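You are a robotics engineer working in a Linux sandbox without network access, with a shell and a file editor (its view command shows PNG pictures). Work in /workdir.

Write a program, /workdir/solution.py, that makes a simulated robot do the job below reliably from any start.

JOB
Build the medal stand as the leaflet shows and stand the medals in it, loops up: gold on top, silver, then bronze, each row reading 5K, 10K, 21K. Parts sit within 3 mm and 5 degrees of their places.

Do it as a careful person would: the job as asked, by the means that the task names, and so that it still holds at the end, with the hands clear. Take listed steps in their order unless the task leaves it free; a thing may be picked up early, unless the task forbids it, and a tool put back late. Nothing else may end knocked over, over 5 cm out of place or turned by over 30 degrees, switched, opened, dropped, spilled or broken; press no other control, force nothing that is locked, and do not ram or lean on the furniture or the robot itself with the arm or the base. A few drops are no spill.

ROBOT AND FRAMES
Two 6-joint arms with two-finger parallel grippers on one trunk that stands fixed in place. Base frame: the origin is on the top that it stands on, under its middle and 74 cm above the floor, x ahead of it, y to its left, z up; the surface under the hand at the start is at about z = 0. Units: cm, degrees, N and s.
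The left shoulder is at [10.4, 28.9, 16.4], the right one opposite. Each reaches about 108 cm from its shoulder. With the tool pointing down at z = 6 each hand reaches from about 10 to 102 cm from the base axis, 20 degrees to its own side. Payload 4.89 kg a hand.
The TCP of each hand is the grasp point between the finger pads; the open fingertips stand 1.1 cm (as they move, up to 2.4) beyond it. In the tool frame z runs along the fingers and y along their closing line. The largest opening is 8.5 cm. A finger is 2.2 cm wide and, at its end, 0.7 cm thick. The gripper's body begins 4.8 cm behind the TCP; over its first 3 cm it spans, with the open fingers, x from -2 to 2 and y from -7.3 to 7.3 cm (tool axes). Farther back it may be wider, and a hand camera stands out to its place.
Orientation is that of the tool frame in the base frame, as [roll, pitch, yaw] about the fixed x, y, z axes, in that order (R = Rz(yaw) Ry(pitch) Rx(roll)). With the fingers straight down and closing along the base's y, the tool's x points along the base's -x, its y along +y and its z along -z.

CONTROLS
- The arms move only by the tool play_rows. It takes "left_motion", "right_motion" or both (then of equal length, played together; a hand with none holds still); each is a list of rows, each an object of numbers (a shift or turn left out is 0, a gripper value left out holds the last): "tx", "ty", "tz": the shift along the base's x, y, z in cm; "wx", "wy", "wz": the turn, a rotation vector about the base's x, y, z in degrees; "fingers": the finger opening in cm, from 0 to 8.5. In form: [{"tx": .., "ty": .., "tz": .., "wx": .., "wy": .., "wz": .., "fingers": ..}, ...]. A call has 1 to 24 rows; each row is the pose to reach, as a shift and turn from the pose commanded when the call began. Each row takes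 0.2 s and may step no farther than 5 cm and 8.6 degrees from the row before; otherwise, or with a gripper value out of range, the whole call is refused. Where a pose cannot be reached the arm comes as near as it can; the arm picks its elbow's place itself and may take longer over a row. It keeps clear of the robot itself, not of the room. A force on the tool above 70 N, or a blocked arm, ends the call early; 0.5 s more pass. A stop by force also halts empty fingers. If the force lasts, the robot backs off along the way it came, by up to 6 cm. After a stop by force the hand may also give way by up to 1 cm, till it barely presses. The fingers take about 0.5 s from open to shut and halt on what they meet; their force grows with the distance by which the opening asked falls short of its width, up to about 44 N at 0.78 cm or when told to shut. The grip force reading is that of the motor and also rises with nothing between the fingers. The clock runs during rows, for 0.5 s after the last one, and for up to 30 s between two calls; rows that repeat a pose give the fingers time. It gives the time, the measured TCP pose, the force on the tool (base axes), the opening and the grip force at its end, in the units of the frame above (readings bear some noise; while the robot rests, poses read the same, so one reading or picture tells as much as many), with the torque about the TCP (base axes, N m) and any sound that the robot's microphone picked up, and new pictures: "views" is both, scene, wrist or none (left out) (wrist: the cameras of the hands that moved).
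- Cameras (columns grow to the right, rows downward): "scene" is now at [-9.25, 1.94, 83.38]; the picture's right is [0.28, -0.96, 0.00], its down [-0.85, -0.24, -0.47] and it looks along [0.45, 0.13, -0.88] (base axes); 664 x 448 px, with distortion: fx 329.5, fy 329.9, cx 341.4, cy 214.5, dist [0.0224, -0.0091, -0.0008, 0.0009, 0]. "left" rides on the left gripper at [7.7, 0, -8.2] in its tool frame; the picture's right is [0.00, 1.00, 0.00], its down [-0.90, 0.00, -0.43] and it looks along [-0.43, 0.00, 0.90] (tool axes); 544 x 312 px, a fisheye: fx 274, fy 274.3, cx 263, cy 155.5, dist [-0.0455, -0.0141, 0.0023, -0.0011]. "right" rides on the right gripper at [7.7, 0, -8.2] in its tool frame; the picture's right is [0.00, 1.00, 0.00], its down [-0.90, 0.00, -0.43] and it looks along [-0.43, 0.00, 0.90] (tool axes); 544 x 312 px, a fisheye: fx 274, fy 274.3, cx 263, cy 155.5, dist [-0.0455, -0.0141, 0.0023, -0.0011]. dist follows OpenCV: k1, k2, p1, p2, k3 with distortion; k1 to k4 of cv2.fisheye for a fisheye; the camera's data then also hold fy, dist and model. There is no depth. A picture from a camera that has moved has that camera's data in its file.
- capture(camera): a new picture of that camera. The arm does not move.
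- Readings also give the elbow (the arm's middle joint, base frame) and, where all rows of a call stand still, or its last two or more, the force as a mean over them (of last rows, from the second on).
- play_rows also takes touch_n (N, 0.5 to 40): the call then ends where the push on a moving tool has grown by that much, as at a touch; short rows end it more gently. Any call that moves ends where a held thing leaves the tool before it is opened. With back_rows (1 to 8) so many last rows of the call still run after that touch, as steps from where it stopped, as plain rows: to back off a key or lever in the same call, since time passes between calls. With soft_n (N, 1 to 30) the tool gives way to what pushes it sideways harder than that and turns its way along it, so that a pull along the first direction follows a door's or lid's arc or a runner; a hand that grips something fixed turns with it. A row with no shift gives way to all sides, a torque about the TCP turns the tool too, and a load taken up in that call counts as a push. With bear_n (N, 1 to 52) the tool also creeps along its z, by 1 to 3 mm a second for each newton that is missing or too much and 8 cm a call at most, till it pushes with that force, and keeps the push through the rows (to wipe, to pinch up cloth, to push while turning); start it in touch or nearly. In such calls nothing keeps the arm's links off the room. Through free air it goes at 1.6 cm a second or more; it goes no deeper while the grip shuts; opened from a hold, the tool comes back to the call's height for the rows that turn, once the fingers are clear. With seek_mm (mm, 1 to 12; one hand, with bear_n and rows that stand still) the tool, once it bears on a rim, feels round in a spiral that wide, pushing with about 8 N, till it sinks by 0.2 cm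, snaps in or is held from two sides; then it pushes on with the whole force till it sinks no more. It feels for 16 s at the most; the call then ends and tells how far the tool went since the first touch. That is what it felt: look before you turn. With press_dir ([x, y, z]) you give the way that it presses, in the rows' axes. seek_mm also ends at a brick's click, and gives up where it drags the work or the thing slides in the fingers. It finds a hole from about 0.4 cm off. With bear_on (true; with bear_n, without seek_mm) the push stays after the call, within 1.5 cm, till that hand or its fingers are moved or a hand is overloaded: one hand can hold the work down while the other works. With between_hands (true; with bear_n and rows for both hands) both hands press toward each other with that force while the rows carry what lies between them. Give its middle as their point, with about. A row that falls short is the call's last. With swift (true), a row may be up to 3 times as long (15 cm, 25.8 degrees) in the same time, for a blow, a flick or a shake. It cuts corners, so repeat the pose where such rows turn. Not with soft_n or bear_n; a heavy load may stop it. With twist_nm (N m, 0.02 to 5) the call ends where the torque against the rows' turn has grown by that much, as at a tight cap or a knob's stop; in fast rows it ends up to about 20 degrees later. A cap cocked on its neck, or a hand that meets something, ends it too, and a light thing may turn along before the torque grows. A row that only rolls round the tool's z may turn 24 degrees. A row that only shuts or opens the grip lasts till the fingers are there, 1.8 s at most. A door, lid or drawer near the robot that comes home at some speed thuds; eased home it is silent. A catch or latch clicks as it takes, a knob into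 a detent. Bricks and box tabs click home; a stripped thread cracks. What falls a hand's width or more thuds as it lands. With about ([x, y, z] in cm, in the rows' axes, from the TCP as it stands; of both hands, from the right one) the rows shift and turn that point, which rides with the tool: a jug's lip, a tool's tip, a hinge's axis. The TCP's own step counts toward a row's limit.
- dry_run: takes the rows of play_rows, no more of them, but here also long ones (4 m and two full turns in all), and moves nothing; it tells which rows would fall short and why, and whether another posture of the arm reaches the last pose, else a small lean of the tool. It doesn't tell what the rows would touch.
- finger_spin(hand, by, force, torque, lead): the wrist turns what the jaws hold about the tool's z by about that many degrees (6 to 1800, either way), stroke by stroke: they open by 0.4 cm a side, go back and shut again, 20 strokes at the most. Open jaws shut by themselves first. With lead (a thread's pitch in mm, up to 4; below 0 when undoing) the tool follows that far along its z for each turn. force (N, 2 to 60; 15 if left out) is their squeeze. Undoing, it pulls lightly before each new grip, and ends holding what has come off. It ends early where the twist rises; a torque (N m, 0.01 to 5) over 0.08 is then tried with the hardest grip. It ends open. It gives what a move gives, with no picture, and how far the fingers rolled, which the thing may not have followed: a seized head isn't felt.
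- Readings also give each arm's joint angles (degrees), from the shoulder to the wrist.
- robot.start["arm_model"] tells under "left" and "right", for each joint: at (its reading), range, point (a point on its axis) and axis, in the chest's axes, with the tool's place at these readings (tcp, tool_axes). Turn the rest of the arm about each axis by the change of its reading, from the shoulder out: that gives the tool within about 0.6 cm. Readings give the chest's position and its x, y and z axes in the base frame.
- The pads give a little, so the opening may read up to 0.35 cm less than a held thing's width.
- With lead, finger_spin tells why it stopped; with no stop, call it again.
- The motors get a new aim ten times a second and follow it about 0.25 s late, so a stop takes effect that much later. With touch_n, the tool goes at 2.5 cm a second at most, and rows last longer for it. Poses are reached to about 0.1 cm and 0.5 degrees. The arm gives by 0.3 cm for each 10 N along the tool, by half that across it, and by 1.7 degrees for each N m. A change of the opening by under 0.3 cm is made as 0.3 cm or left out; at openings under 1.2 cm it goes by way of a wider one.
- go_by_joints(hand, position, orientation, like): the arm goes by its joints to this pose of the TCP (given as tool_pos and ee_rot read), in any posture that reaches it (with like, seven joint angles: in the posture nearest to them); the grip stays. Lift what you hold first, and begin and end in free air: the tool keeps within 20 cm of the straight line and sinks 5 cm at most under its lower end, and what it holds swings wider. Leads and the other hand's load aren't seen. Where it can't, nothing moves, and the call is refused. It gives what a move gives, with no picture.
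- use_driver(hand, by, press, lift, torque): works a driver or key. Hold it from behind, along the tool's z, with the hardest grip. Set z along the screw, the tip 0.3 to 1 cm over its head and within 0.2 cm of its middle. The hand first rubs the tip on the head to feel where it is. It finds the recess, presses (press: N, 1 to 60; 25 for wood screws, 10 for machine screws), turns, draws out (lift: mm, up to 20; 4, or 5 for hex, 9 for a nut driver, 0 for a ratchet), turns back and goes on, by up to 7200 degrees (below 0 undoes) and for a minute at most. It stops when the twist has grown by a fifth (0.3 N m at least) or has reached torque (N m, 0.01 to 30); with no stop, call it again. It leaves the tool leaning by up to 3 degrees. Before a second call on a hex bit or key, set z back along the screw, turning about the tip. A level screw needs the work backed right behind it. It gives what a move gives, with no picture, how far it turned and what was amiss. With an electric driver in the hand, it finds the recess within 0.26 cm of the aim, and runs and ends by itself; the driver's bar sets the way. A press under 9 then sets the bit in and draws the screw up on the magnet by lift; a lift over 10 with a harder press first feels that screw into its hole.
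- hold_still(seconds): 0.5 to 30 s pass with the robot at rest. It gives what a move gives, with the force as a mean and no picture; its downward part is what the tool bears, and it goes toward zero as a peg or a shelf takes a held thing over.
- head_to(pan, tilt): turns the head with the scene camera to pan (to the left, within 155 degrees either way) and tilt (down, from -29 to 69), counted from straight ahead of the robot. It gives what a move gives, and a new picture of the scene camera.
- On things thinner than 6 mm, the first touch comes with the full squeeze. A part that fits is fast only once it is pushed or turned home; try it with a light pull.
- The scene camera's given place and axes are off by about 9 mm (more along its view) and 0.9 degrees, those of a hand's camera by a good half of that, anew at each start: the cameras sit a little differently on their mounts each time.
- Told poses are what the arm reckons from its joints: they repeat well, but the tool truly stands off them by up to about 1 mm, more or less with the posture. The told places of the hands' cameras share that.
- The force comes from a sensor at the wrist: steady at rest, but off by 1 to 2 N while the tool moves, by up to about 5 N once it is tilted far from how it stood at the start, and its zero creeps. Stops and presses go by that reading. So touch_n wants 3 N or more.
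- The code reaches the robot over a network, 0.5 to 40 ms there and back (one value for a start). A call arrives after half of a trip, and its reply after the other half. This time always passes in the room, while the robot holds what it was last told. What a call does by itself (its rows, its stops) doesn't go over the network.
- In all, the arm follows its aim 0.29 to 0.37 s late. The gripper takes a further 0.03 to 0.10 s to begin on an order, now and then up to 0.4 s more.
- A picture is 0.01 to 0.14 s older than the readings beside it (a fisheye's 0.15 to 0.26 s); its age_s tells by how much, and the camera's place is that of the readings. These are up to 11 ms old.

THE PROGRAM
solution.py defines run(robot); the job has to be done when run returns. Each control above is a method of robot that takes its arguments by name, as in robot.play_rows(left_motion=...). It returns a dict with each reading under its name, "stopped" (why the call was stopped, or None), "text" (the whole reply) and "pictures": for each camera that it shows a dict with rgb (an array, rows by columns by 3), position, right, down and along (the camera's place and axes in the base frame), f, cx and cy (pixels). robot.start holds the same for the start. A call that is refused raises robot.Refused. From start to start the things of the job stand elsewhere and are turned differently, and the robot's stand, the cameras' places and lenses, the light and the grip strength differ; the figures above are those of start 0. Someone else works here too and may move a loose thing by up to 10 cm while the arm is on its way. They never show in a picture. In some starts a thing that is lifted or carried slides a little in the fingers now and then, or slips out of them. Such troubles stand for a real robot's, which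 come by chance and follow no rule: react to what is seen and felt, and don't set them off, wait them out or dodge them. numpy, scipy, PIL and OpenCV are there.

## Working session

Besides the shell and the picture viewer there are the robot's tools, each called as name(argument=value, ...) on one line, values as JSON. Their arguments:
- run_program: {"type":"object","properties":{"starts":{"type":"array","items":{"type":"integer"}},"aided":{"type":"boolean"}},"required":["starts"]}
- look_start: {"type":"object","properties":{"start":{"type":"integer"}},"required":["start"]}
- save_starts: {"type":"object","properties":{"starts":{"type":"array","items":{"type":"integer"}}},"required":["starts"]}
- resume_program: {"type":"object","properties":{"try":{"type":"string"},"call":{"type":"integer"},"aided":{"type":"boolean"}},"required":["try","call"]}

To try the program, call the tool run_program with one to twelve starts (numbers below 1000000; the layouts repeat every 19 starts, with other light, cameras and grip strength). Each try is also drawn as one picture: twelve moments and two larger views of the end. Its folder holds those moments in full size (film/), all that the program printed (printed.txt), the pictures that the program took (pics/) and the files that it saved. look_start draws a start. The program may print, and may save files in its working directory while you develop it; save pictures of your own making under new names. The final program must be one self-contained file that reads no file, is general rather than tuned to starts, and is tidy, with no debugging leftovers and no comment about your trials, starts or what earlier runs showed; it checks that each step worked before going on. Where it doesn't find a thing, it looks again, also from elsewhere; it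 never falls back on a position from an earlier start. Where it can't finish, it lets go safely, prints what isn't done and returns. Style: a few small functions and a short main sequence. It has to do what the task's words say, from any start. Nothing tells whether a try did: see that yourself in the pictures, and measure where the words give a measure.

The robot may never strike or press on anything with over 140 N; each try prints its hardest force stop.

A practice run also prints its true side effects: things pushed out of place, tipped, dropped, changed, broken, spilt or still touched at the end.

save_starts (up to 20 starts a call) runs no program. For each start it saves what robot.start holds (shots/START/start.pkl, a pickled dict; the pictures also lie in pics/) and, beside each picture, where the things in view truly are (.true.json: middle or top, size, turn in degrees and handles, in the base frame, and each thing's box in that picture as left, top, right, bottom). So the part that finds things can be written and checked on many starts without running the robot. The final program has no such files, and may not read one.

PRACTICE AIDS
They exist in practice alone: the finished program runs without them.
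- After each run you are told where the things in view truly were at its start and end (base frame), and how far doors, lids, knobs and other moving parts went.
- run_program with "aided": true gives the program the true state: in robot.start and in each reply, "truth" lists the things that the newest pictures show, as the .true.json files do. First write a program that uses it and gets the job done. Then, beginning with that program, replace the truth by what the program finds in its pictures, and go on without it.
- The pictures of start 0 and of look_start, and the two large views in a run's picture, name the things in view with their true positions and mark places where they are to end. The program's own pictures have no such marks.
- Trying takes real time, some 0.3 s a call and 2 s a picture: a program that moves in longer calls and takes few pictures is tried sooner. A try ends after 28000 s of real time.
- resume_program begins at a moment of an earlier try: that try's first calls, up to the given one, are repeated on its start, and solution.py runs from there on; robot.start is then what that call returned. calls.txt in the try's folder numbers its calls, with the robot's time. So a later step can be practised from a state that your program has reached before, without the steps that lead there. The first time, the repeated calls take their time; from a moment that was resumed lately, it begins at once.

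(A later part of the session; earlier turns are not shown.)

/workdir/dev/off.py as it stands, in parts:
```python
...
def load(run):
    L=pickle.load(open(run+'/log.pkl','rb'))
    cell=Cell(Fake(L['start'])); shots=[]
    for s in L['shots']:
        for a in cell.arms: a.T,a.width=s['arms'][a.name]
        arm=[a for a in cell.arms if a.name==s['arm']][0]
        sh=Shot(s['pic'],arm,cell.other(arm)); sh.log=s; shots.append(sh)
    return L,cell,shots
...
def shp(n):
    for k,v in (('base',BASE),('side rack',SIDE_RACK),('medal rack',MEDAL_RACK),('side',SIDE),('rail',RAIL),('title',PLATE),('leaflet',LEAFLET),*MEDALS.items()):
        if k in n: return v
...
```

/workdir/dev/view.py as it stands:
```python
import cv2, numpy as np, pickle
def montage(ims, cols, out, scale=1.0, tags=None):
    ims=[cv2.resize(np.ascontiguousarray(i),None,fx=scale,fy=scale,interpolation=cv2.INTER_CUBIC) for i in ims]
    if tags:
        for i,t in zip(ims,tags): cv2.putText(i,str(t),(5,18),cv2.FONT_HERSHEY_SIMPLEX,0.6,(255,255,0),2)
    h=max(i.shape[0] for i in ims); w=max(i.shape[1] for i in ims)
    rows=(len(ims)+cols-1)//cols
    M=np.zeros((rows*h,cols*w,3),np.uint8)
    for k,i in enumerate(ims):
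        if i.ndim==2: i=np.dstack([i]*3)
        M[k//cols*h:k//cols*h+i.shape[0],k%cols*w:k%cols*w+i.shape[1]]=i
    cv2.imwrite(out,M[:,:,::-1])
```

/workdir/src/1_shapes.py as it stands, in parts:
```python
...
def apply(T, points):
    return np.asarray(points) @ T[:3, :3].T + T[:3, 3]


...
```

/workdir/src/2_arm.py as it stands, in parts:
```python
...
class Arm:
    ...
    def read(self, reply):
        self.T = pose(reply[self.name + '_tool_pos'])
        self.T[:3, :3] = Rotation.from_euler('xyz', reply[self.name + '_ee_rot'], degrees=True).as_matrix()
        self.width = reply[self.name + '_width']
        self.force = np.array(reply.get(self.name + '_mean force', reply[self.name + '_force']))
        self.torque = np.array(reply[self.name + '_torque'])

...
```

```bash
cd /workdir && cat > dev/t10.py <<'E'
exec(open('/workdir/dev/off.py').read())
# in-hand truth at each place hover
for run in sys.argv[1:]:
    L=pickle.load(open(run+'/log.pkl','rb')); out=[]
    for s in L['shots']:
        held=[(n,T) for n,T,h in s['things'] if h in ('left','right')]
        if held and s['truth']:
            n,T=held[0]; S=shp(n); c=apply(T,(0,0,S.height/2))
            t=min(s['truth'],key=lambda t:norm(np.array(t['centre'])-c))
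            d=(np.array(t['centre'])-c)@T[:3,:3]
            flag=abs(d[0])>0.16 or abs(d[2])>0.16 or t['tilt']>0
            out.append(f"{n[:10]}({d[0]:.2f},{d[2]:.2f},t{t['tilt']})" if flag else '.')
    print(run[5:],*out)
E
python dev/t10.py runs/009_start*; python - <<'E'
import pickle
for r in (8,9):
    L=pickle.load(open(f'/workdir/runs/009_start{r}/log.pkl','rb'))
    for e in L['events'][-3:]: print(e[0],e[1],e[2],[l for l in e[3].split('\n') if 'right' not in l and 'chest' not in l and 'joint' not in l])
E
ls runs/009_start8/film runs/009_start8 | tr '\n' ' '
```

```text
009_start0 . . . rail(-0.07,-0.01,t1)
009_start10 side(0.20,-0.13,t0) side(0.24,-0.16,t0) . . . . . . . . . . bronze 5K (0.08,-0.07,t1) . .
009_start2 . . . . . rail(-0.02,-0.04,t1) gold 5K me(0.11,-0.08,t1) . . . . silver 21K(0.17,-0.09,t1) . bronze 10K(0.01,0.01,t1) .
009_start4 . . . rail(0.17,-0.03,t1) rail(0.21,0.04,t1) . . . . silver 5K (0.06,-0.08,t1) silver 10K(-0.02,-0.08,t1) . . . bronze 21K(0.04,0.02,t1)
009_start6 side(0.08,-0.57,t2) . . . . . . . gold 21K m(-0.07,0.00,t1) . silver 10K(0.05,-1.83,t1) silver 21K(0.01,-0.08,t1) . bronze 10K(-0.01,-0.08,t1) .
009_start7 side(0.06,-1.52,t0) side(0.10,0.03,t1) title plat(0.12,-0.06,t1) . . . gold 5K me(0.16,-0.40,t0) gold 10K m(0.20,-0.11,t1) gold 21K m(0.24,-0.04,t1) silver 5K (0.18,-0.05,t0) silver 10K(0.16,-0.04,t1) silver 21K(0.20,-0.54,t1) bronze 5K (0.23,-0.03,t1) bronze 10K(0.18,-0.63,t1) bronze 21K(0.16,-0.82,t1)
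009_start8 . side(0.19,-0.04,t1) . . . . . . gold 21K m(0.03,0.01,t1)
009_start9 . .
224 play_rows {'left_motion': ({'tx': 0.0, 'ty': 0.0, 'tz': 0.0, 'wx': -5.067336764817111e-18, 'wy': 5.2169933754228466e-17, 'wz': 1.4195940175279136e-15, 'fingers': 0}, 2)} ['clock: 407.5', 'left_tool_pos: [40.56, -29.88, 6.17]', 'left_ee_rot: [179.7, -0.3, -116.8]', 'left_force: [0.7, -0.8, 1.0]', 'left_mean force: [0.48, -0.74, 0.81]', 'left_torque: [0.1, 0.09, 0.0]', 'left_width: 0.39', 'left_grip_force: 27.9', 'left_elbow: [23.98, 15.5, 44.43]', 'head pan, tilt: [3.0, 63.1]']
225 play_rows {'left_motion': ({'tx': 0.0, 'ty': 0.0, 'tz': 3.0, 'wx': -5.067336764817111e-18, 'wy': 5.2169933754228466e-17, 'wz': 1.4195940175279136e-15}, 5)} ['clock: 409.1', 'left_tool_pos: [40.53, -29.86, 9.17]', 'left_ee_rot: [179.7, -0.3, -116.8]', 'left_force: [0.4, -0.2, -0.9]', 'left_torque: [0.03, 0.06, -0.02]', 'left_width: 0.39', 'left_grip_force: 28.6', 'left_elbow: [23.59, 16.19, 45.21]', 'head pan, tilt: [3.0, 63.1]']
227 play_rows {'left_motion': ({'tx': -0.004858687158375119, 'ty': 26.866737042216073, 'tz': 20.39533633222652, 'wx': -0.012898505522166263, 'wy': -0.23924171882988793, 'wz': -47.84891933624812}, 20)} ['clock: 413.4', 'left_tool_pos: [41.54, -6.35, 30.19]', 'left_ee_rot: [179.9, -0.1, -158.6]', 'left_force: [0.3, -0.5, 0.1]', 'left_torque: [0.07, 0.05, 0.0]', 'left_width: 0.0', 'left_grip_force: 25.3', 'left_elbow: [12.7, 35.28, 57.79]', 'head pan, tilt: [3.0, 63.1]', 'heard: thud', 'stopped in row 19 (left hand): the held thing left the tool; the commanded pose is now the measured one']
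109 play_rows {'left_motion': ({'tx': 0.0, 'ty': 0.0, 'tz': 0.0, 'wx': 2.045837568184857e-21, 'wy': 7.560863515262837e-18, 'wz': -4.712389832507118e-17, 'fingers': 0}, 2)} ['clock: 205.1', 'left_tool_pos: [19.86, -29.95, 4.79]', 'left_ee_rot: [179.9, 0.0, 86.0]', 'left_force: [-0.6, -0.6, -0.1]', 'left_mean force: [-0.36, -0.33, 0.0]', 'left_torque: [0.06, -0.1, -0.01]', 'left_width: 0.4', 'left_grip_force: 35.3', 'left_elbow: [15.6, 15.71, 48.41]', 'head pan, tilt: [10.0, 64.9]']
110 play_rows {'left_motion': ({'tx': 0.0, 'ty': 0.0, 'tz': 3.0, 'wx': 2.045837568184857e-21, 'wy': 7.560863515262837e-18, 'wz': -4.712389832507118e-17}, 5)} ['clock: 206.8', 'left_tool_pos: [19.85, -29.94, 7.76]', 'left_ee_rot: [179.9, 0.0, 86.0]', 'left_force: [-0.4, -0.7, -1.0]', 'left_torque: [0.08, -0.06, -0.03]', 'left_width: 0.4', 'left_grip_force: 35.8', 'left_elbow: [15.21, 16.68, 49.29]', 'head pan, tilt: [10.0, 64.9]']
112 play_rows {'left_motion': ({'tx': 2.146370502569095, 'ty': 15.297727970447106, 'tz': 0.920363667061121, 'wx': -0.005278229852958129, 'wy': 0.08367930752839178, 'wz': 88.37321688026779}, 20)} ['clock: 208.3', 'left_tool_pos: [20.03, -29.48, 22.07]', 'left_ee_rot: [179.8, 0.3, 89.1]', 'left_force: [-0.2, -0.6, -0.6]', 'left_torque: [0.09, -0.05, -0.01]', 'left_width: 0.0', 'left_grip_force: 27.9', 'left_elbow: [13.69, 20.61, 52.29]', 'head pan, tilt: [10.0, 64.9]', 'stopped in row 5 (left hand): the held thing left the tool; the commanded pose is now the measured one']
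runs/009_start8: calls.txt film film.png log.pkl pics printed.txt solution.py  runs/009_start8/film: 00_0s.png 01_25s.png 02_50s.png 03_67s.png 04_89s.png 05_126s.png 06_161s.png 07_207s.png 08_246s.png 09_292s.png 10_364s.png 11_413s.png 
```

View /workdir/runs/009_start8/film.png

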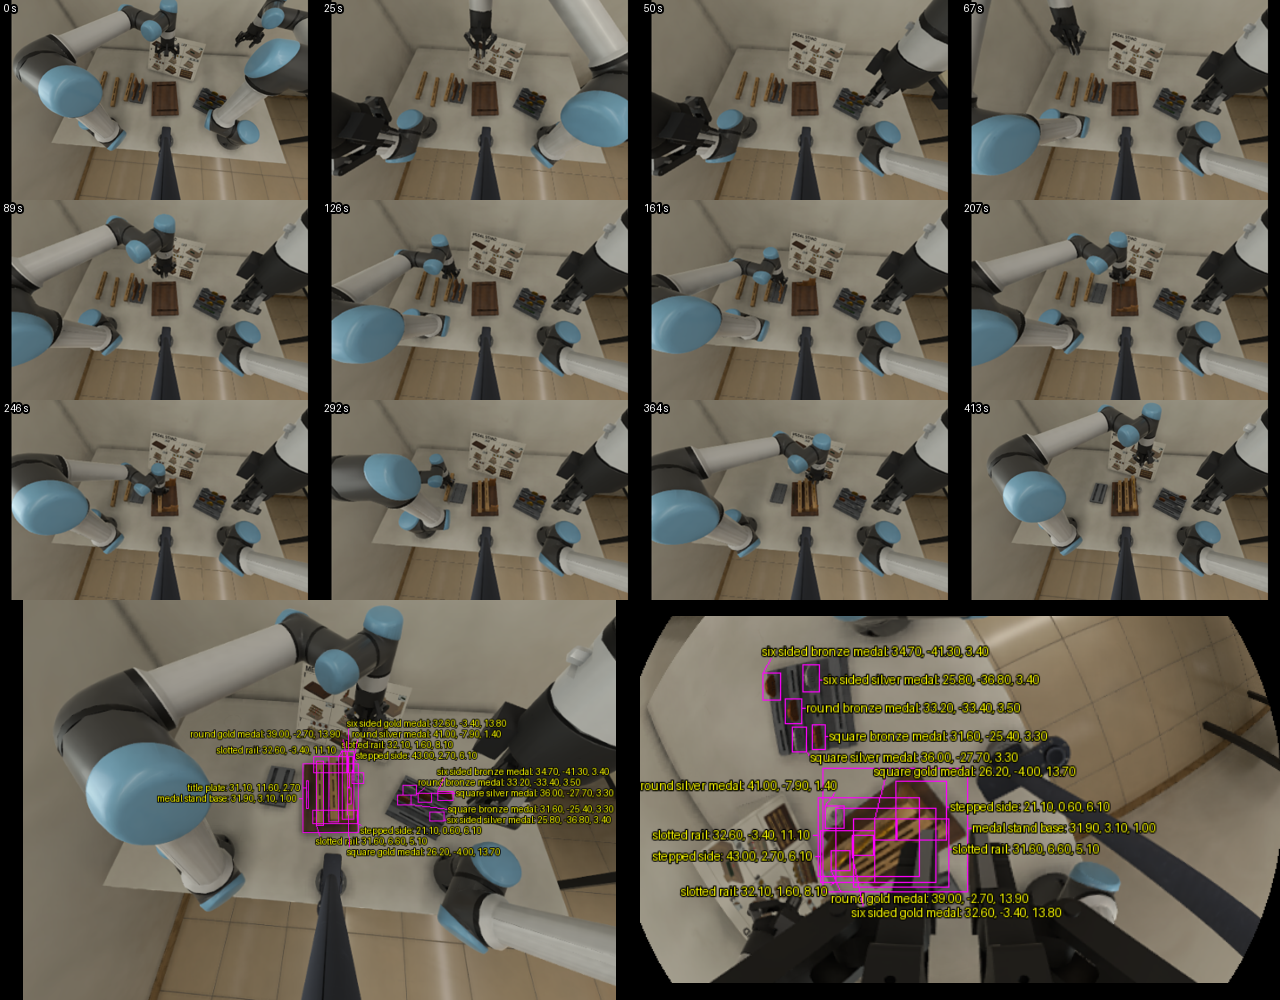

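```bash
cd /workdir && wc -l src/*.py dev/*.py && cat src/1_shapes.py src/2_arm.py
```

```text
  183 src/1_shapes.py
  124 src/2_arm.py
  154 src/3_sight.py
  113 src/4_cell.py
  107 src/5_find.py
  103 src/6_handle.py
   30 dev/an_dry.py
   49 dev/an_dry2.py
   28 dev/cam.py
   38 dev/e1.py
   42 dev/e2.py
   29 dev/e3.py
   25 dev/e4.py
   55 dev/e5.py
   25 dev/e6.py
   36 dev/kin.py
   52 dev/lib0.py
  121 dev/meas.py
   15 dev/meas2.py
   21 dev/meas3.py
   37 dev/off.py
   16 dev/ortho_scene.py
    7 dev/show.py
   19 dev/t1.py
   13 dev/t10.py
   16 dev/t2.py
   51 dev/t3.py
   24 dev/t4.py
   16 dev/t5.py
   23 dev/t6.py
   22 dev/t7.py
   28 dev/t8.py
   12 dev/t9.py
   12 dev/view.py
   29 dev/wrap.py
 1675 total
"""Builds the medal stand as its leaflet shows and stands the medals in it.

Things are found by colour in the hand cameras' pictures and measured by fitting their edges.
Units are cm and degrees; poses are 4 x 4 matrices in the base frame.
"""
import itertools

import cv2
import numpy as np
from numpy.linalg import inv, norm
from scipy.optimize import linear_sum_assignment
from scipy.spatial.transform import Rotation

X, Y, Z = np.eye(3)


class Trouble(Exception):
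    """A step did not work."""


# ---------------------------------------------------------------- poses

def pose(shift=(0, 0, 0), turn=(0, 0, 0)):
    """The pose with this shift and this rotation vector."""
    T = np.eye(4)
    T[:3, :3], T[:3, 3] = cv2.Rodrigues(np.radians(np.asarray(turn, float)))[0], shift
    return T


def flat(x, y, z=0.0, yaw=0.0):
    return pose((x, y, z), yaw * Z)


def raised(T, height):
    return pose(height * Z) @ T


def apply(T, points):
    return np.asarray(points) @ T[:3, :3].T + T[:3, 3]


def turn_of(T):
    return Rotation.from_matrix(T[:3, :3]).as_rotvec(degrees=True)


def yaw_of(T):
    return np.degrees(np.arctan2(T[1, 0], T[0, 0]))


def line(A, B, step=3.5, angle=7.5):
    """Evenly spaced poses from A (left out) to B."""
    shift, turn = B[:3, 3] - A[:3, 3], turn_of(inv(A) @ B)
    count = max(1, int(np.ceil(max(norm(shift) / step, norm(turn) / angle))))
    return [pose(shift * t) @ A @ pose(turn=turn * t) for t in np.arange(1, count + 1) / count]


DOWN = pose(turn=180 * Y)


# ---------------------------------------------------------------- the kit

def edge_points(a, b, face, other_face, is_slot=False):
    """Points along an edge: place, direction, both faces' normals (as long as the face is wide), slot flag."""
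    a, b = np.array(a, float), np.array(b, float)
    count = max(1, int(norm(b - a) / 0.5))
    return [[*(a + (b - a) * (i + 0.5) / count), *((b - a) / norm(b - a)), *face, *other_face, is_slot]
            for i in range(count)]


class Shape:
    """An outline in x and z (anticlockwise) drawn out along y, with slots (x, y, length, width, z) in its top.

    Boxes (x0, x1, z1) from the foot up stand for its bulk. Patches (colour, x, y, length, width, z, weight)
    tell how it looks from above.
    """

    def __init__(self, outline, thickness, boxes=None, slots=(), patches=(), holds=(), play=1.2):
        corners = np.array([(x, 0, z) for x, z in outline], float)
        self.corners, self.thickness, self.patches, self.holds, self.opening = corners, thickness, patches, holds, thickness + play
        self.length, self.height = np.ptp(corners[:, 0]), corners[:, 2].max()
        boxes = boxes or [(corners[:, 0].min(), corners[:, 0].max(), self.height)]
        self.boxes = [(flat((x0 + x1) / 2, 0, z1 / 2), np.array([x1 - x0, thickness, z1]) / 2) for x0, x1, z1 in boxes]
        edges, half = [], Y * thickness / 2
        for before, a, b in zip(np.roll(corners, 1, 0), corners, np.roll(corners, -1, 0)):
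            wall, last_wall = np.cross(Y, b - a), np.cross(Y, a - before)
            for s in (-1, 1):
                edges += edge_points(a + s * half, b + s * half, 2 * s * Y, wall / norm(wall) * thickness)
            if np.cross(wall, last_wall)[1] > 0.45 * norm(wall) * norm(last_wall):
                edges += edge_points(a - half, a + half, wall, last_wall)
        for (x, y, length, width, z), s in itertools.product(slots, (-1, 1)):
            middle, along, across = np.array([x, y, z]), X * length / 2, Y * width / 2
            edges += edge_points(middle + s * across - along, middle + s * across + along, Z, -0.01 * s * Y, True)
            edges += edge_points(middle + s * along - across, middle + s * along + across, Z, -0.01 * s * X, True)
        self.edges = np.array(edges)


def oblong(length, height):
    return [(-length / 2, 0), (length / 2, 0), (length / 2, height), (-length / 2, height)]


def skyline(steps):
    """The outline and the boxes of a row of blocks (x0, x1, height), given from right to left."""
    top = [corner for x0, x1, z in steps for corner in ((x1, z), (x0, z))]
    return dict(outline=[(steps[-1][0], 0), (steps[0][1], 0)] + top, boxes=steps)


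def framed(colour, length, width, z, x=0, y=0):
    """Patches for an oblong of a colour that has other colours round it."""
    return [(colour, x, y, length, width, z, 1), (colour, x, y, length + 3, width + 3, z, -0.9)]


def arc(x, z, radius, angles):
    return [(x + radius * np.cos(a), z + radius * np.sin(a)) for a in np.radians(angles)]


def medal(right_half, top):
    """A medal from the right half of its outline, bottom to top, with its loop."""
    right_half = list(right_half) + [(1, top), (1, top + 0.7)]
    right_half = [p for p, q in zip(right_half, [(0, -1)] + right_half) if norm(np.subtract(p, q)) > 0.05]
    return Shape(right_half + [(-x, z) for x, z in right_half[::-1]], 0.4, holds=[(0, top - 1.9)])


BASE = Shape(oblong(29, 2), 20, slots=[(-11, 1.5, 1.35, 15.15, 2), (11, 1.5, 1.35, 15.15, 2), (0, -8.5, 11.15, 0.55, 2)],
             patches=framed('walnut', 29, 20, 2))
SIDE = Shape(thickness=1.2, holds=[(2.5, 5.2), (4, 6.5)], **skyline([
    block for x, z in ((5, 10.1), (0, 7.1), (-5, 4.1))
    for block in ((x + 1.375, x + 2.5, z), (x - 1.375, x + 1.375, z - 0.7), (x - 2.5, x - 1.375, z))]))
RAIL = Shape([(-13, 0), (-11.675, 0), (-11.675, 0.7), (-10.325, 0.7), (-10.325, 0), (10.325, 0), (10.325, 0.7),
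              (11.675, 0.7), (11.675, 0), (13, 0), (13, 2.8), (-13, 2.8)], 2.6,
             slots=[(x, 0, 4.85, 0.55, 2.8) for x in (-6.4, 0, 6.4)], holds=[(0, 1), (-3.2, 1), (3.2, 1)], play=0.8,
             patches=framed('oak', 26, 2.6, 2.8))
PLATE = Shape(oblong(11, 3.4), 0.4, holds=[(0, 1.7)])
MEDALS = {'5K': medal(arc(0, 2.5, 2.5, np.linspace(-84, 66.4, 13)), 4.98),
          '10K': medal([(1.4, 0), (2.8, 2.425), (1.4, 4.85)], 4.85),
          '21K': medal(arc(1.5, 0.8, 0.8, [-90, -68, -45, -22, 0]) + arc(1.5, 3.8, 0.8, [0, 22, 45, 68, 90]), 4.6)}
SIDE_RACK = Shape(oblong(17, 2), 9.8, slots=[(0, y, 15.2, 1.4, 2) for y in (-2.5, 2.5)],
                  patches=framed('grey', 17, 9.8, 2) + [patch for x, y in itertools.product((0, 2.5, 5), (-2.5, 2.5))
                                                        for patch in framed('teak', 15 - 2 * x, 1.2, 4.2 + 1.2 * x, x, y)])
ROWS, COLUMNS = (-2.5, 2.5, 7.5), (-6.4, 0, 6.4)
MEDAL_RACK = Shape(thickness=20, **skyline([
    (8.7, 10, 0.6), (6.3, 8.7, 2.13), (3.7, 6.3, 0.6), (1.3, 3.7, 2.13), (-1.3, 1.3, 0.6), (-3.7, -1.3, 2.13),
    (-6.3, -3.7, 0.6), (-8.7, -6.3, 1.8), (-10, -8.7, 0.6)]),
    slots=[(-7.5, 0, 0.6, 11.2, 1.8)] + [(x, y, 0.6, 4.85, 2.13) for x in ROWS for y in COLUMNS],
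    patches=framed('grey', 20, 20, 2))
LEAFLET = Shape(thickness=42, **skyline([(x, x + 2 if x < 12 else 20, min(26.5, (x + 2) * 1.88)) for x in range(12, -1, -2)]),
                patches=[('print', 0.47 * up, y, 2.4, width, 0.88 * up, weight) for y, up, width, weight in (
                    (13.5, 22, 8, 1), (5.5, 22, 2, -0.5), (21, 22, 2, -0.5), (-13.7, 22, 8, 0.3), (0, 4.6, 8, 1),
                    (-13.7, 4.6, 11, 1), (-6.5, 4.6, 1.5, -1), (7, 4.6, 3, -1), (-21.5, 4.6, 2, -1))])


class Thing:
    """A shape somewhere: on the table, or on a holder (a thing or an arm) with which it moves."""

    def __init__(self, name, shape, place, holder=None):
        self.name, self.shape, self.place, self.holder = name, shape, place, holder

    @property
    def T(self):
        return self.holder.T @ self.place if self.holder else self.place

    def put(self, T, holder):
        self.place, self.holder = inv(holder.T) @ T if holder else T, holder

    def rests_on(self, other):
        return self is other or isinstance(self.holder, Thing) and self.holder.rests_on(other)

    def boxes(self, margin=0.0):
        T = self.T
        return [(T @ middle, half + margin) for middle, half in self.shape.boxes]


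class Kit:
    """The things of the job, with the parts in their racks; where they are on the table has yet to be seen."""

    def __init__(self):
        unseen = flat(0, 0, -100)
        self.base = Thing('base', BASE, unseen)
        self.rails = [Thing('rail', RAIL, unseen) for _ in range(3)]
        self.side_rack, self.medal_rack = Thing('side rack', SIDE_RACK, unseen), Thing('medal rack', MEDAL_RACK, unseen)
        self.sides = [Thing('side', SIDE, flat(0, y, 1), self.side_rack) for y in (2.5, -2.5)]
        self.plate = Thing('title plate', PLATE, flat(-7.5, 0, 0.6, -90), self.medal_rack)
        self.medals = [Thing('medal', MEDALS['5K'], flat(x, y, 0.6, -90), self.medal_rack) for x in ROWS for y in COLUMNS]
        self.all = [self.base, self.side_rack, self.medal_rack, self.plate, *self.rails, *self.sides, *self.medals]


# ---------------------------------------------------------------- the arms

UPPER_ARM, FOREARM, SIDEWAYS, WRIST, TOOL = 42.5, 39.2, 13.4, 10.0, 24.2
JOINT_LOW, JOINT_HIGH = np.array([-165, -85, 14, -80, -70, -171]), np.array([165, 100, 157, 80, 70, 171])
CAMERA = pose((7.7, 0, -8.2), -25.5 * Y) @ flat(0, 0, 0, 90)
PARKED = np.array([0, -26, 73, 0, 0, 0])
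HAND_BALLS = np.array([(0, s * y, z, r) for s in (-1, 1) for y, z, r in ((3.3, -2.7, 0.8), (4.6, -4.6, 0.8), (5.7, -6.4, 0.9),
                                                                        (1.6, -5, 2))]
                      + [(0, 0, -8.7, 3.8), (0, 0, -13, 3.8), (0, 0, -18, 4), (0, 0, -28, 4.2), (5, 0, -10, 1.5), (8.2, 0, -9, 2.5)])
MAST_BALLS = np.array([(0, 0, 2, 5)] + [(x, 0, 10, 3) for x in (-6, -2, 1, 4)]
                      + [(-1 - z / 9, 0, 11 + z, 2.6) for z in range(3, 66, 4)] + [(-9, 0, 83, 9)])


def balls_along(a, b, radius, count):
    return np.c_[np.linspace(a, b, count), np.full(count, radius)]


def moved_balls(T, balls):
    return np.c_[apply(T, balls[:, :3]), balls[:, 3]]


def ball_gap(these, those):
    return (norm(these[:, None, :3] - those[None, :, :3], axis=2) - these[:, 3:] - those[:, 3]).min()


def box_gap(balls, boxes):
    """The least distance between any of the balls and any of the boxes."""
    if not boxes:
        return np.inf
    T, half = map(np.array, zip(*boxes))
    local = (balls[None, :, :3] - T[:, None, :3, 3]) @ T[:, :3, :3]
    return (norm(np.maximum(np.abs(local) - half[:, None], 0), axis=2) - balls[:, 3]).min()


def fingertips(opening):
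    """How far the fingertips stand beyond the TCP."""
    return 1.1 + np.sqrt(5.75 ** 2 - (opening / 2 - 0.57) ** 2) - 4.4


class Arm:
    """One arm: its readings, its kinematics and its moves."""

    def __init__(self, robot, name):
        self.robot, self.name, self.inward = robot, name, 1 if name == 'right' else -1
        self.foot = np.add(robot.start['arm_model'][name]['point'][0], robot.start['chest position'])
        self.mount = np.eye(4)
        self.read(robot.start)

    def read(self, reply):
        self.T = pose(reply[self.name + '_tool_pos'])
        self.T[:3, :3] = Rotation.from_euler('xyz', reply[self.name + '_ee_rot'], degrees=True).as_matrix()
        self.width = reply[self.name + '_width']
        self.force = np.array(reply.get(self.name + '_mean force', reply[self.name + '_force']))
        self.torque = np.array(reply[self.name + '_torque'])

    def joints(self, T):
        """Heading, lean, elbow and the three wrist angles for a tool pose; not a number where there are none."""
        reach = T[:3, 3] - TOOL * T[:3, 2] - self.foot
        with np.errstate(invalid='ignore'):
            heading = np.arctan2(reach[1], reach[0]) - self.inward * np.arcsin(SIDEWAYS / norm(reach[:2]))
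            out, left = np.array([np.cos(heading), np.sin(heading), 0]), np.array([-np.sin(heading), np.cos(heading), 0])
            link = np.cross(T[:3, 2], left)
            link /= norm(link)
            r, h = (reach - WRIST * link) @ out, reach[2] - WRIST * link[2]
            elbow = np.arccos((r * r + h * h - UPPER_ARM ** 2 - FOREARM ** 2) / (2 * UPPER_ARM * FOREARM))
        lean = np.arctan2(r, h) - np.arctan2(FOREARM * np.sin(elbow), UPPER_ARM + FOREARM * np.cos(elbow))
        return np.degrees([heading, lean, elbow, np.arctan2(link[2], link @ out), np.arcsin(T[:3, 2] @ left),
                           np.arctan2(-T[:3, 1] @ link, -T[:3, 0] @ link)])

    def body(self, q):
        """The tool pose at these joint angles, and balls that fill the trunk end, the forearm and the hand."""
        swing = flat(*self.foot, q[0])
        inward = self.inward * swing[:3, 1]
        shoulder = self.foot + 13.8 * inward
        elbow = shoulder + UPPER_ARM * (swing @ pose(turn=q[1] * Y))[:3, 2]
        wrist = elbow - 13.1 * inward + FOREARM * (swing @ pose(turn=(q[1] + q[2]) * Y))[:3, 2]
        link = swing @ pose(turn=-q[3] * Y)
        T = link @ pose(turn=q[4] * X) @ pose(turn=q[5] * Z) @ DOWN
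        knuckle = wrist + 12.7 * inward + WRIST * link[:3, 0]
        T[:3, 3] = knuckle + TOOL * T[:3, 2]
        near = np.r_[balls_along(self.foot - 13 * Z, self.foot, 6.5, 4), balls_along(self.foot, self.foot + 15.8 * inward, 6, 5),
                     balls_along(shoulder, elbow, 5.2, 11), balls_along(elbow, elbow - 13.1 * inward, 6, 3)]
        fore = np.r_[balls_along(elbow - 13.1 * inward, wrist, 4.2, 9), balls_along(wrist, wrist + 12.7 * inward, 4.2, 3)]
        return T, near, fore, np.r_[balls_along(knuckle - 15 * link[:3, 0], knuckle, 4.2, 4), moved_balls(T, HAND_BALLS)]

    def balls(self):
        return np.vstack(self.body(self.joints(self.T))[1:])

    def finger_boxes(self):
        """Boxes round the pads and their links, as they stand now."""
        tip, y = fingertips(self.width), self.width / 2
        parts = ((1.1, y + 0.6, 0.6, tip - 1.9, 1.9), (1.5, y + 1.7, 1.7, tip - 5, 1.4), (2, 0, 7.3, tip - 9, 3))
        return [(self.T @ flat(0, s * middle, z), np.array([half_x, half_y, half_z]) + 0.08)
                for half_x, middle, half_y, z, half_z in parts for s in (-1, 1)]

    def rows(self, poses):
        """The poses as shifts and turns from where the tool is."""
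        rows, last = [], np.zeros(3)
        for T in poses:
            turn = turn_of(T @ inv(self.T))
            last = min(turn, turn * (1 - 360 / max(norm(turn), 1e-9)), key=lambda w: norm(w - last))
            rows.append(dict(zip(('tx', 'ty', 'tz', 'wx', 'wy', 'wz'), map(float, [*(T[:3, 3] - self.T[:3, 3]), *last]))))
        return rows

    def can_play(self, poses):
        return 'short' not in self.robot.dry_run(**{self.name + '_motion': self.rows(poses)})['text']

    def play(self, poses, fingers=None, **options):
        """Moves through closely spaced poses; tells why it stopped early, if it did."""
        while poses:
            poses = line(self.T, poses[0], 4.8, 8.3) + poses[1:]
            rows, poses = self.rows(poses[:20]), poses[20:]
            if fingers is not None:
                rows = [dict(row, fingers=fingers) for row in rows]
            reply = self.robot.play_rows(**{self.name + '_motion': rows}, **options)
            self.read(reply)
            if reply['stopped']:
                return reply['stopped']

    def move(self, T, fingers=None, step=3.5, rest=2, **options):
        """Moves straight to a pose and rests there for some rows."""
        return self.play(line(self.T, T, step) + [T] * rest, fingers, **options)
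```

```bash
cd /workdir && cat src/3_sight.py src/4_cell.py
```

```text
# ---------------------------------------------------------------- seeing

GRID = 0.6
TABLE = np.stack(np.meshgrid(np.arange(-8, 80, GRID), np.arange(-75, 90, GRID), indexing='ij'), -1)


def flat_grid(z):
    return np.c_[TABLE.reshape(-1, 2), np.full(TABLE[..., 0].size, z)]


def behind_boxes(points, eye, boxes):
    """Which points are hidden from the eye by any of the boxes."""
    hidden = np.zeros(len(points), bool)
    for T, half in boxes:
        start, ray = (points - T[:3, 3]) @ T[:3, :3], (eye - points) @ T[:3, :3] + 1e-9
        a, b = (-half - start) / ray, (half - start) / ray
        enter, leave = np.minimum(a, b).max(1), np.maximum(a, b).min(1)
        hidden |= (leave > np.maximum(enter, 0)) & (enter < 1)
    return hidden


def behind_balls(points, eye, balls):
    ray, offset = points - eye, balls[:, :3] - eye
    far = norm(ray, axis=1, keepdims=True)
    along = np.clip(ray / far @ offset.T, 0, far)
    return ((offset ** 2).sum(1) - along ** 2 < balls[:, 3] ** 2).any(1)


class Shot:
    """A picture of a hand camera, and what of the robot may stand in its way."""

    def __init__(self, picture, arm, other_arm):
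        self.lens, self.arm = picture, arm
        self.image = cv2.GaussianBlur(picture['rgb'].astype(np.float32), (0, 0), 0.6)
        self.told = pose(picture['position'])
        self.told[:3, :3] = Rotation.from_matrix(np.array([picture[k] for k in ('right', 'down', 'along')]).T).as_matrix()
        self.fingers = arm.finger_boxes() + other_arm.finger_boxes()
        self.robot = np.r_[arm.body(arm.joints(arm.T))[1], other_arm.balls(), MAST_BALLS]

    @property
    def T(self):
        return self.told @ self.arm.mount

    def project(self, points):
        local, k = apply(inv(self.T), points), self.lens['dist']
        radius = norm(local[:, :2], axis=1) + 1e-9
        angle = np.minimum(np.arctan2(radius, local[:, 2]), 1.3)
        bent = angle * np.polyval([*k[3::-1], 1], angle ** 2) / radius
        return local[:, :2] * bent[:, None] * (self.lens['f'], self.lens['fy']) + (self.lens['cx'], self.lens['cy'])

    def sees(self, points, boxes=()):
        """Which points lie in the picture with neither the robot nor a box in front."""
        pixel, eye = self.project(points), self.T[:3, 3]
        seen = ((pixel > 6) & (pixel < np.array(self.image.shape[1::-1]) - 7)).all(1)
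        seen &= norm(pixel - (self.lens['cx'], self.lens['cy']), axis=1) < 0.9 * self.lens['f']
        seen[seen] = ~behind_balls(points[seen], eye, self.robot)
        seen[seen] = ~behind_boxes(points[seen], eye, self.fingers + list(boxes))
        return seen

    def colours(self, points):
        pixel = np.clip(self.project(points).round().astype(int), 0, np.array(self.image.shape[1::-1]) - 1)
        return self.image[pixel[:, 1], pixel[:, 0]] + 1

    def tints(self, points):
        """Brightness, red over green and green over blue at these points, as logarithms and against the table's."""
        table = flat_grid(0)[::17]
        table = self.colours(table[self.sees(table) & (norm(table[:, :2] - (35, 0), axis=1) < 65)])
        r, g, b = np.log(self.colours(points) / np.median(table[table.sum(1) >= np.median(table.sum(1))], 0)).T
        return np.c_[(r + g + b) / 3, r - g, g - b]

    def edges_of(self, thing, things):
        """Which edge points of a thing should show clearly."""
        edges = placed_edges(thing, slice(None))
        ray = self.T[:3, 3] - edges[:, :3]
        far = norm(ray, axis=1)
        steep = norm(np.cross(ray, edges[:, 3:6]), axis=1) / far
        narrow, wide = np.sort([(ray * edges[:, i:i + 3]).sum(1) for i in (6, 9)], 0) * self.lens['f'] / (far ** 2 * steep + 1e-6)
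        clear = (wide > 2.5) & ((narrow < 0.6) | (narrow > 2.5)) & (steep > 0.4) & (edges[:, 2] > 0.15)
        boxes = [box for other in things if other is not thing for box in other.boxes(0.15)]
        if len(thing.shape.boxes) > 1:
            boxes += thing.boxes(-0.02)
        clear[clear] = self.sees(edges[clear, :3], boxes)
        return clear

    def find_edges(self, edges, reach):
        """For each edge point: how many pixels off the picture's edge lies, its contrast, and pixels per cm of shift."""
        points = edges[:, :3]
        pixel = self.project(points)
        slopes = np.stack([self.project(points + 0.01 * axis) - pixel for axis in (X, Y, Z)], 2) / 0.01
        along = np.einsum('nij,nj->ni', slopes, edges[:, 3:6])
        along /= norm(along, axis=1, keepdims=True)
        across = along[:, ::-1] * (1, -1)
        slope = np.einsum('ni,nij->nj', across, slopes)
        offsets = np.arange(-reach - 1, reach + 1.1, 0.25)
        grid = pixel[:, None] + offsets[:, None] * across[:, None]
        profile = sum(cv2.remap(self.image, np.float32(grid + s * along[:, None]), None, cv2.INTER_CUBIC,
                                borderMode=cv2.BORDER_REPLICATE) for s in (-1, 0, 1)) / 3
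        change = (profile[:, 4:] - profile[:, :-4]) / (profile.mean((1, 2), keepdims=True) + 20)
        contrast, offsets = norm(change, axis=2), offsets[3:-3]
        left, middle, right = contrast[:, :-2], contrast[:, 1:-1], contrast[:, 2:]
        brighter_inside = change.sum(2)[:, 1:-1] * ((slope * edges[:, 9:12]).sum(1) * edges[:, 12])[:, None] > 0
        score = np.where((middle >= left) & (middle > right) & ~brighter_inside, middle * np.exp(-(offsets / reach) ** 2), 0)
        best = np.arange(len(points)), score.argmax(1)
        fine = 0.125 * (left - right)[best] / np.minimum((left - 2 * middle + right)[best], -1e-6)
        return offsets[best[1]] + np.clip(fine, -0.2, 0.2), middle[best] * (score[best] > 0), slope


def twist_slopes(T, points, slope):
    """How far the points move across their edges, in pixels, per cm and per degree that the frame T moves."""
    return np.c_[slope @ T[:3, :3], np.radians(np.cross(points - T[:3, 3], slope) @ T[:3, :3])]


ON_TABLE = (3, 3, 0.04, 0.08, 0.08, 8)
FIXED, MOUNT = (1e-4,) * 6, (0.6, 0.6, 0.6, 0.6, 0.6, 0.6)
FAINT = 0.04


def placed_edges(thing, chosen):
    T, own = thing.T, thing.shape.edges[chosen]
    return np.c_[apply(T, own[:, :3]), (own[:, 3:12].reshape(-1, 3) @ T[:3, :3].T).reshape(-1, 9), own[:, 12]]


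def fit(thing, shots, things, leeway=ON_TABLE, reach=6, mount_leeway=FIXED):
    """Moves a thing, with what rests on it, till its edges lie on those in the shots.

    The leeways say how far it, and the camera on its mount, may be off in their own axes. Returns the share of
    edge points that match, along the thing or across it, whichever is less.
    """
    group = [t for t in things if t.rests_on(thing)]
    stiffness, total = 1 / np.r_[leeway, mount_leeway] ** 2, np.zeros(12)
    for turn, window in enumerate([reach, reach] + [r for r in (10, 7, 5, 3) if r < reach] + [2, 2]):
        if turn % 2 == 0 and window > 2 or turn == 0:
            chosen = [[shot.edges_of(t, things) for t in group] for shot in shots]
        found = []
        for shot, picks in zip(shots, chosen):
            edges = np.vstack([placed_edges(t, pick) for t, pick in zip(group, picks)])
            if len(edges):
                offset, contrast, slope = shot.find_edges(edges, window)
                found.append(np.c_[twist_slopes(thing.T, edges[:, :3], slope), -twist_slopes(shot.T, edges[:, :3], slope),
                                   offset, contrast, np.abs(edges[:, 3:6] @ thing.T[:3, 0])])
        if not found:
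            return 0.0
        found = np.vstack(found)
        slopes, (offset, contrast, lengthwise), step = found[:, :12], found[:, 12:].T, np.zeros(12)
        for _ in range(6):
            weight = (contrast > FAINT) * np.minimum(contrast / 0.2, 1) / (1 + ((offset - slopes @ step) / (window / 4)) ** 2)
            step = np.linalg.solve(slopes.T * weight @ slopes + np.diag(stiffness), slopes.T * weight @ offset - stiffness * total)
        total += step
        thing.place = thing.place @ pose(step[:3], step[3:6])
        shots[0].arm.mount = shots[0].arm.mount @ pose(step[6:9], step[9:])
    match = (contrast > FAINT) & (np.abs(offset - slopes @ step) < 1)
    return min(match[part].sum() / (part.sum() + 2) for part in (lengthwise > 0.7, lengthwise <= 0.7))


# ---------------------------------------------------------------- getting about

NOTHING = np.zeros((0, 4))


class Cell:
    """Both arms, and what is known of the things on the table."""

    def __init__(self, robot):
        self.robot, self.things = robot, []
        self.arms, self.active = (Arm(robot, 'left'), Arm(robot, 'right')), None

    def other(self, arm):
        return self.arms[arm is self.arms[0]]

    def shoot(self, arm):
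        return Shot(self.robot.capture(camera=arm.name)['pictures'][arm.name], arm, self.other(arm))

    def clearance(self, arm, joints, load=None, partner=None, ignore=None):
        """The least room that the arm has at any of these joint angles; load: more balls, riding on the tool."""
        joints = np.reshape(joints, (-1, 6))
        if not ((joints >= JOINT_LOW) & (joints <= JOINT_HIGH)).all():
            return -np.inf
        partner = np.r_[self.other(arm).balls() if partner is None else partner, MAST_BALLS]
        room, balls = np.inf, []
        for q in joints:
            T, near, fore, hand = arm.body(q)
            hand = hand if load is None else np.r_[hand, moved_balls(T, load)]
            room = min(room, ball_gap(hand, near) - 1)
            balls += [near[4:], fore, hand]
        balls = np.vstack(balls)
        standing = [t for t in self.things if not isinstance(t.holder, Arm) and t is not ignore]
        side_wall = max([73] + [t.T[1, 3] + 20 for t in standing])
        return min(room, ball_gap(balls, partner) - 0.5, box_gap(balls, [box for t in standing for box in t.boxes()]) + 1,
                   (balls[:, 2] - balls[:, 3]).min(), side_wall + 2 - (balls[:, 1] + balls[:, 3]).max(),
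                   85 - (balls[:, 0] + balls[:, 3]).max())

    def route(self, arm, start, goal, load, partner=None):
        """Poses from start to goal: straight up as far as needed, over by the joints, straight down."""
        best = -np.inf, None
        for height in (0, 22, 28, 36, 46, 57):
            top, over = (raised(T, max(0, height - T[2, 3])) for T in (start, goal))
            a, b = arm.joints(top), arm.joints(over)
            if np.isnan(a + b).any():
                continue
            sweep = np.abs(b - a)
            joints = np.linspace(a, b, 2 + int(max(sweep[0] + sweep[5] + sweep[3] + sweep[4], 2 * sweep[:3].max()) / 7))
            room = self.clearance(arm, joints, load, partner) - height / 60
            if room > best[0]:
                best = room, top, joints
            if room > 2.5:
                break
        if best[0] < 0.3:
            return None
        poses = [start]
        for T in [best[1]] + [arm.body(q)[0] for q in best[2][1:]] + [goal]:
            poses += line(poses[-1], T, 4.5, 8)
        return poses

    def load(self, arm, thing=None, place=None):
        """Balls, in the tool's frame, for the fingers and for a thing that they hold."""
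        held = [(t, t.place) for t in self.things if t.holder is arm] + ([(thing, place)] if thing else [])
        balls = [np.array([(0, s * (1 + (arm.width if arm.width > 4 else 1.5) / 2), 0.8, 1.6) for s in (-1, 1)])]
        for t, T in held:
            radius = max(t.shape.thickness * 0.7, 0.8)
            balls += [moved_balls(T, balls_along(a, b, radius, 2 + int(norm(b - a) / 2)))
                      for a, b in zip(t.shape.corners, np.roll(t.shape.corners, 1, 0))]
        return np.vstack(balls)

    def go(self, arm, goal, fingers=None):
        """Takes the tool to a pose by a clear way, if there is one."""
        poses = self.route(arm, arm.T, goal, self.load(arm))
        if poses is None or not arm.can_play(thinned(poses, 24)):
            return False
        stopped = arm.play(poses[1:] + [goal] * 2, fingers)
        if stopped:
            raise Trouble(f'the {arm.name} arm was stopped on its way: {stopped}')
        return True

    def park(self, arm):
        """Folds the arm upright, turned inward as far as it can go."""
        for heading in (90, 60, 30, 0, -30, -60):
            goal = arm.body(PARKED + (arm.inward * heading, 0, 0, 0, 0, 0))[0]
            if norm(goal - arm.T) < 1 or self.go(arm, goal):
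                return

    def use(self, arm):
        """Gets the other arm out of this one's way."""
        if arm is not self.active:
            self.park(self.other(arm))
            self.active = arm

    def view(self, target, eye):
        """A picture of a point from about this place, by whichever hand gets there best; None if neither does."""
        options = []
        for arm, yaw, tilt in itertools.product(self.arms, range(0, 360, 20), (0, 20, -20)):
            T = flat(*eye, yaw) @ pose(turn=tilt * Y) @ DOWN @ pose(-CAMERA[:3, 3])
            x, y, z = apply(inv(T @ CAMERA), target)
            across, down, joints = np.degrees(np.arctan2(x, z)), np.degrees(np.arctan2(y, z)), arm.joints(T)
            if abs(across) < 45 and -25 < down < 8 and not any(t.holder is arm for t in self.things) \
                    and self.clearance(arm, joints, self.load(arm), NOTHING) > 1.5:
                travel = np.abs(joints - arm.joints(arm.T)).max() if arm is self.active else 400
                options.append((abs(down + 10) + 0.3 * abs(across) + 0.2 * abs(tilt) + 0.1 * travel, arm, T))
        for _, arm, T in sorted(options, key=lambda option: option[0])[:6]:
            self.use(arm)
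            if self.go(arm, T):
                return self.shoot(arm)


def thinned(poses, count):
    return [poses[i] for i in np.unique(np.linspace(0, len(poses) - 1, count).round().astype(int))]
```

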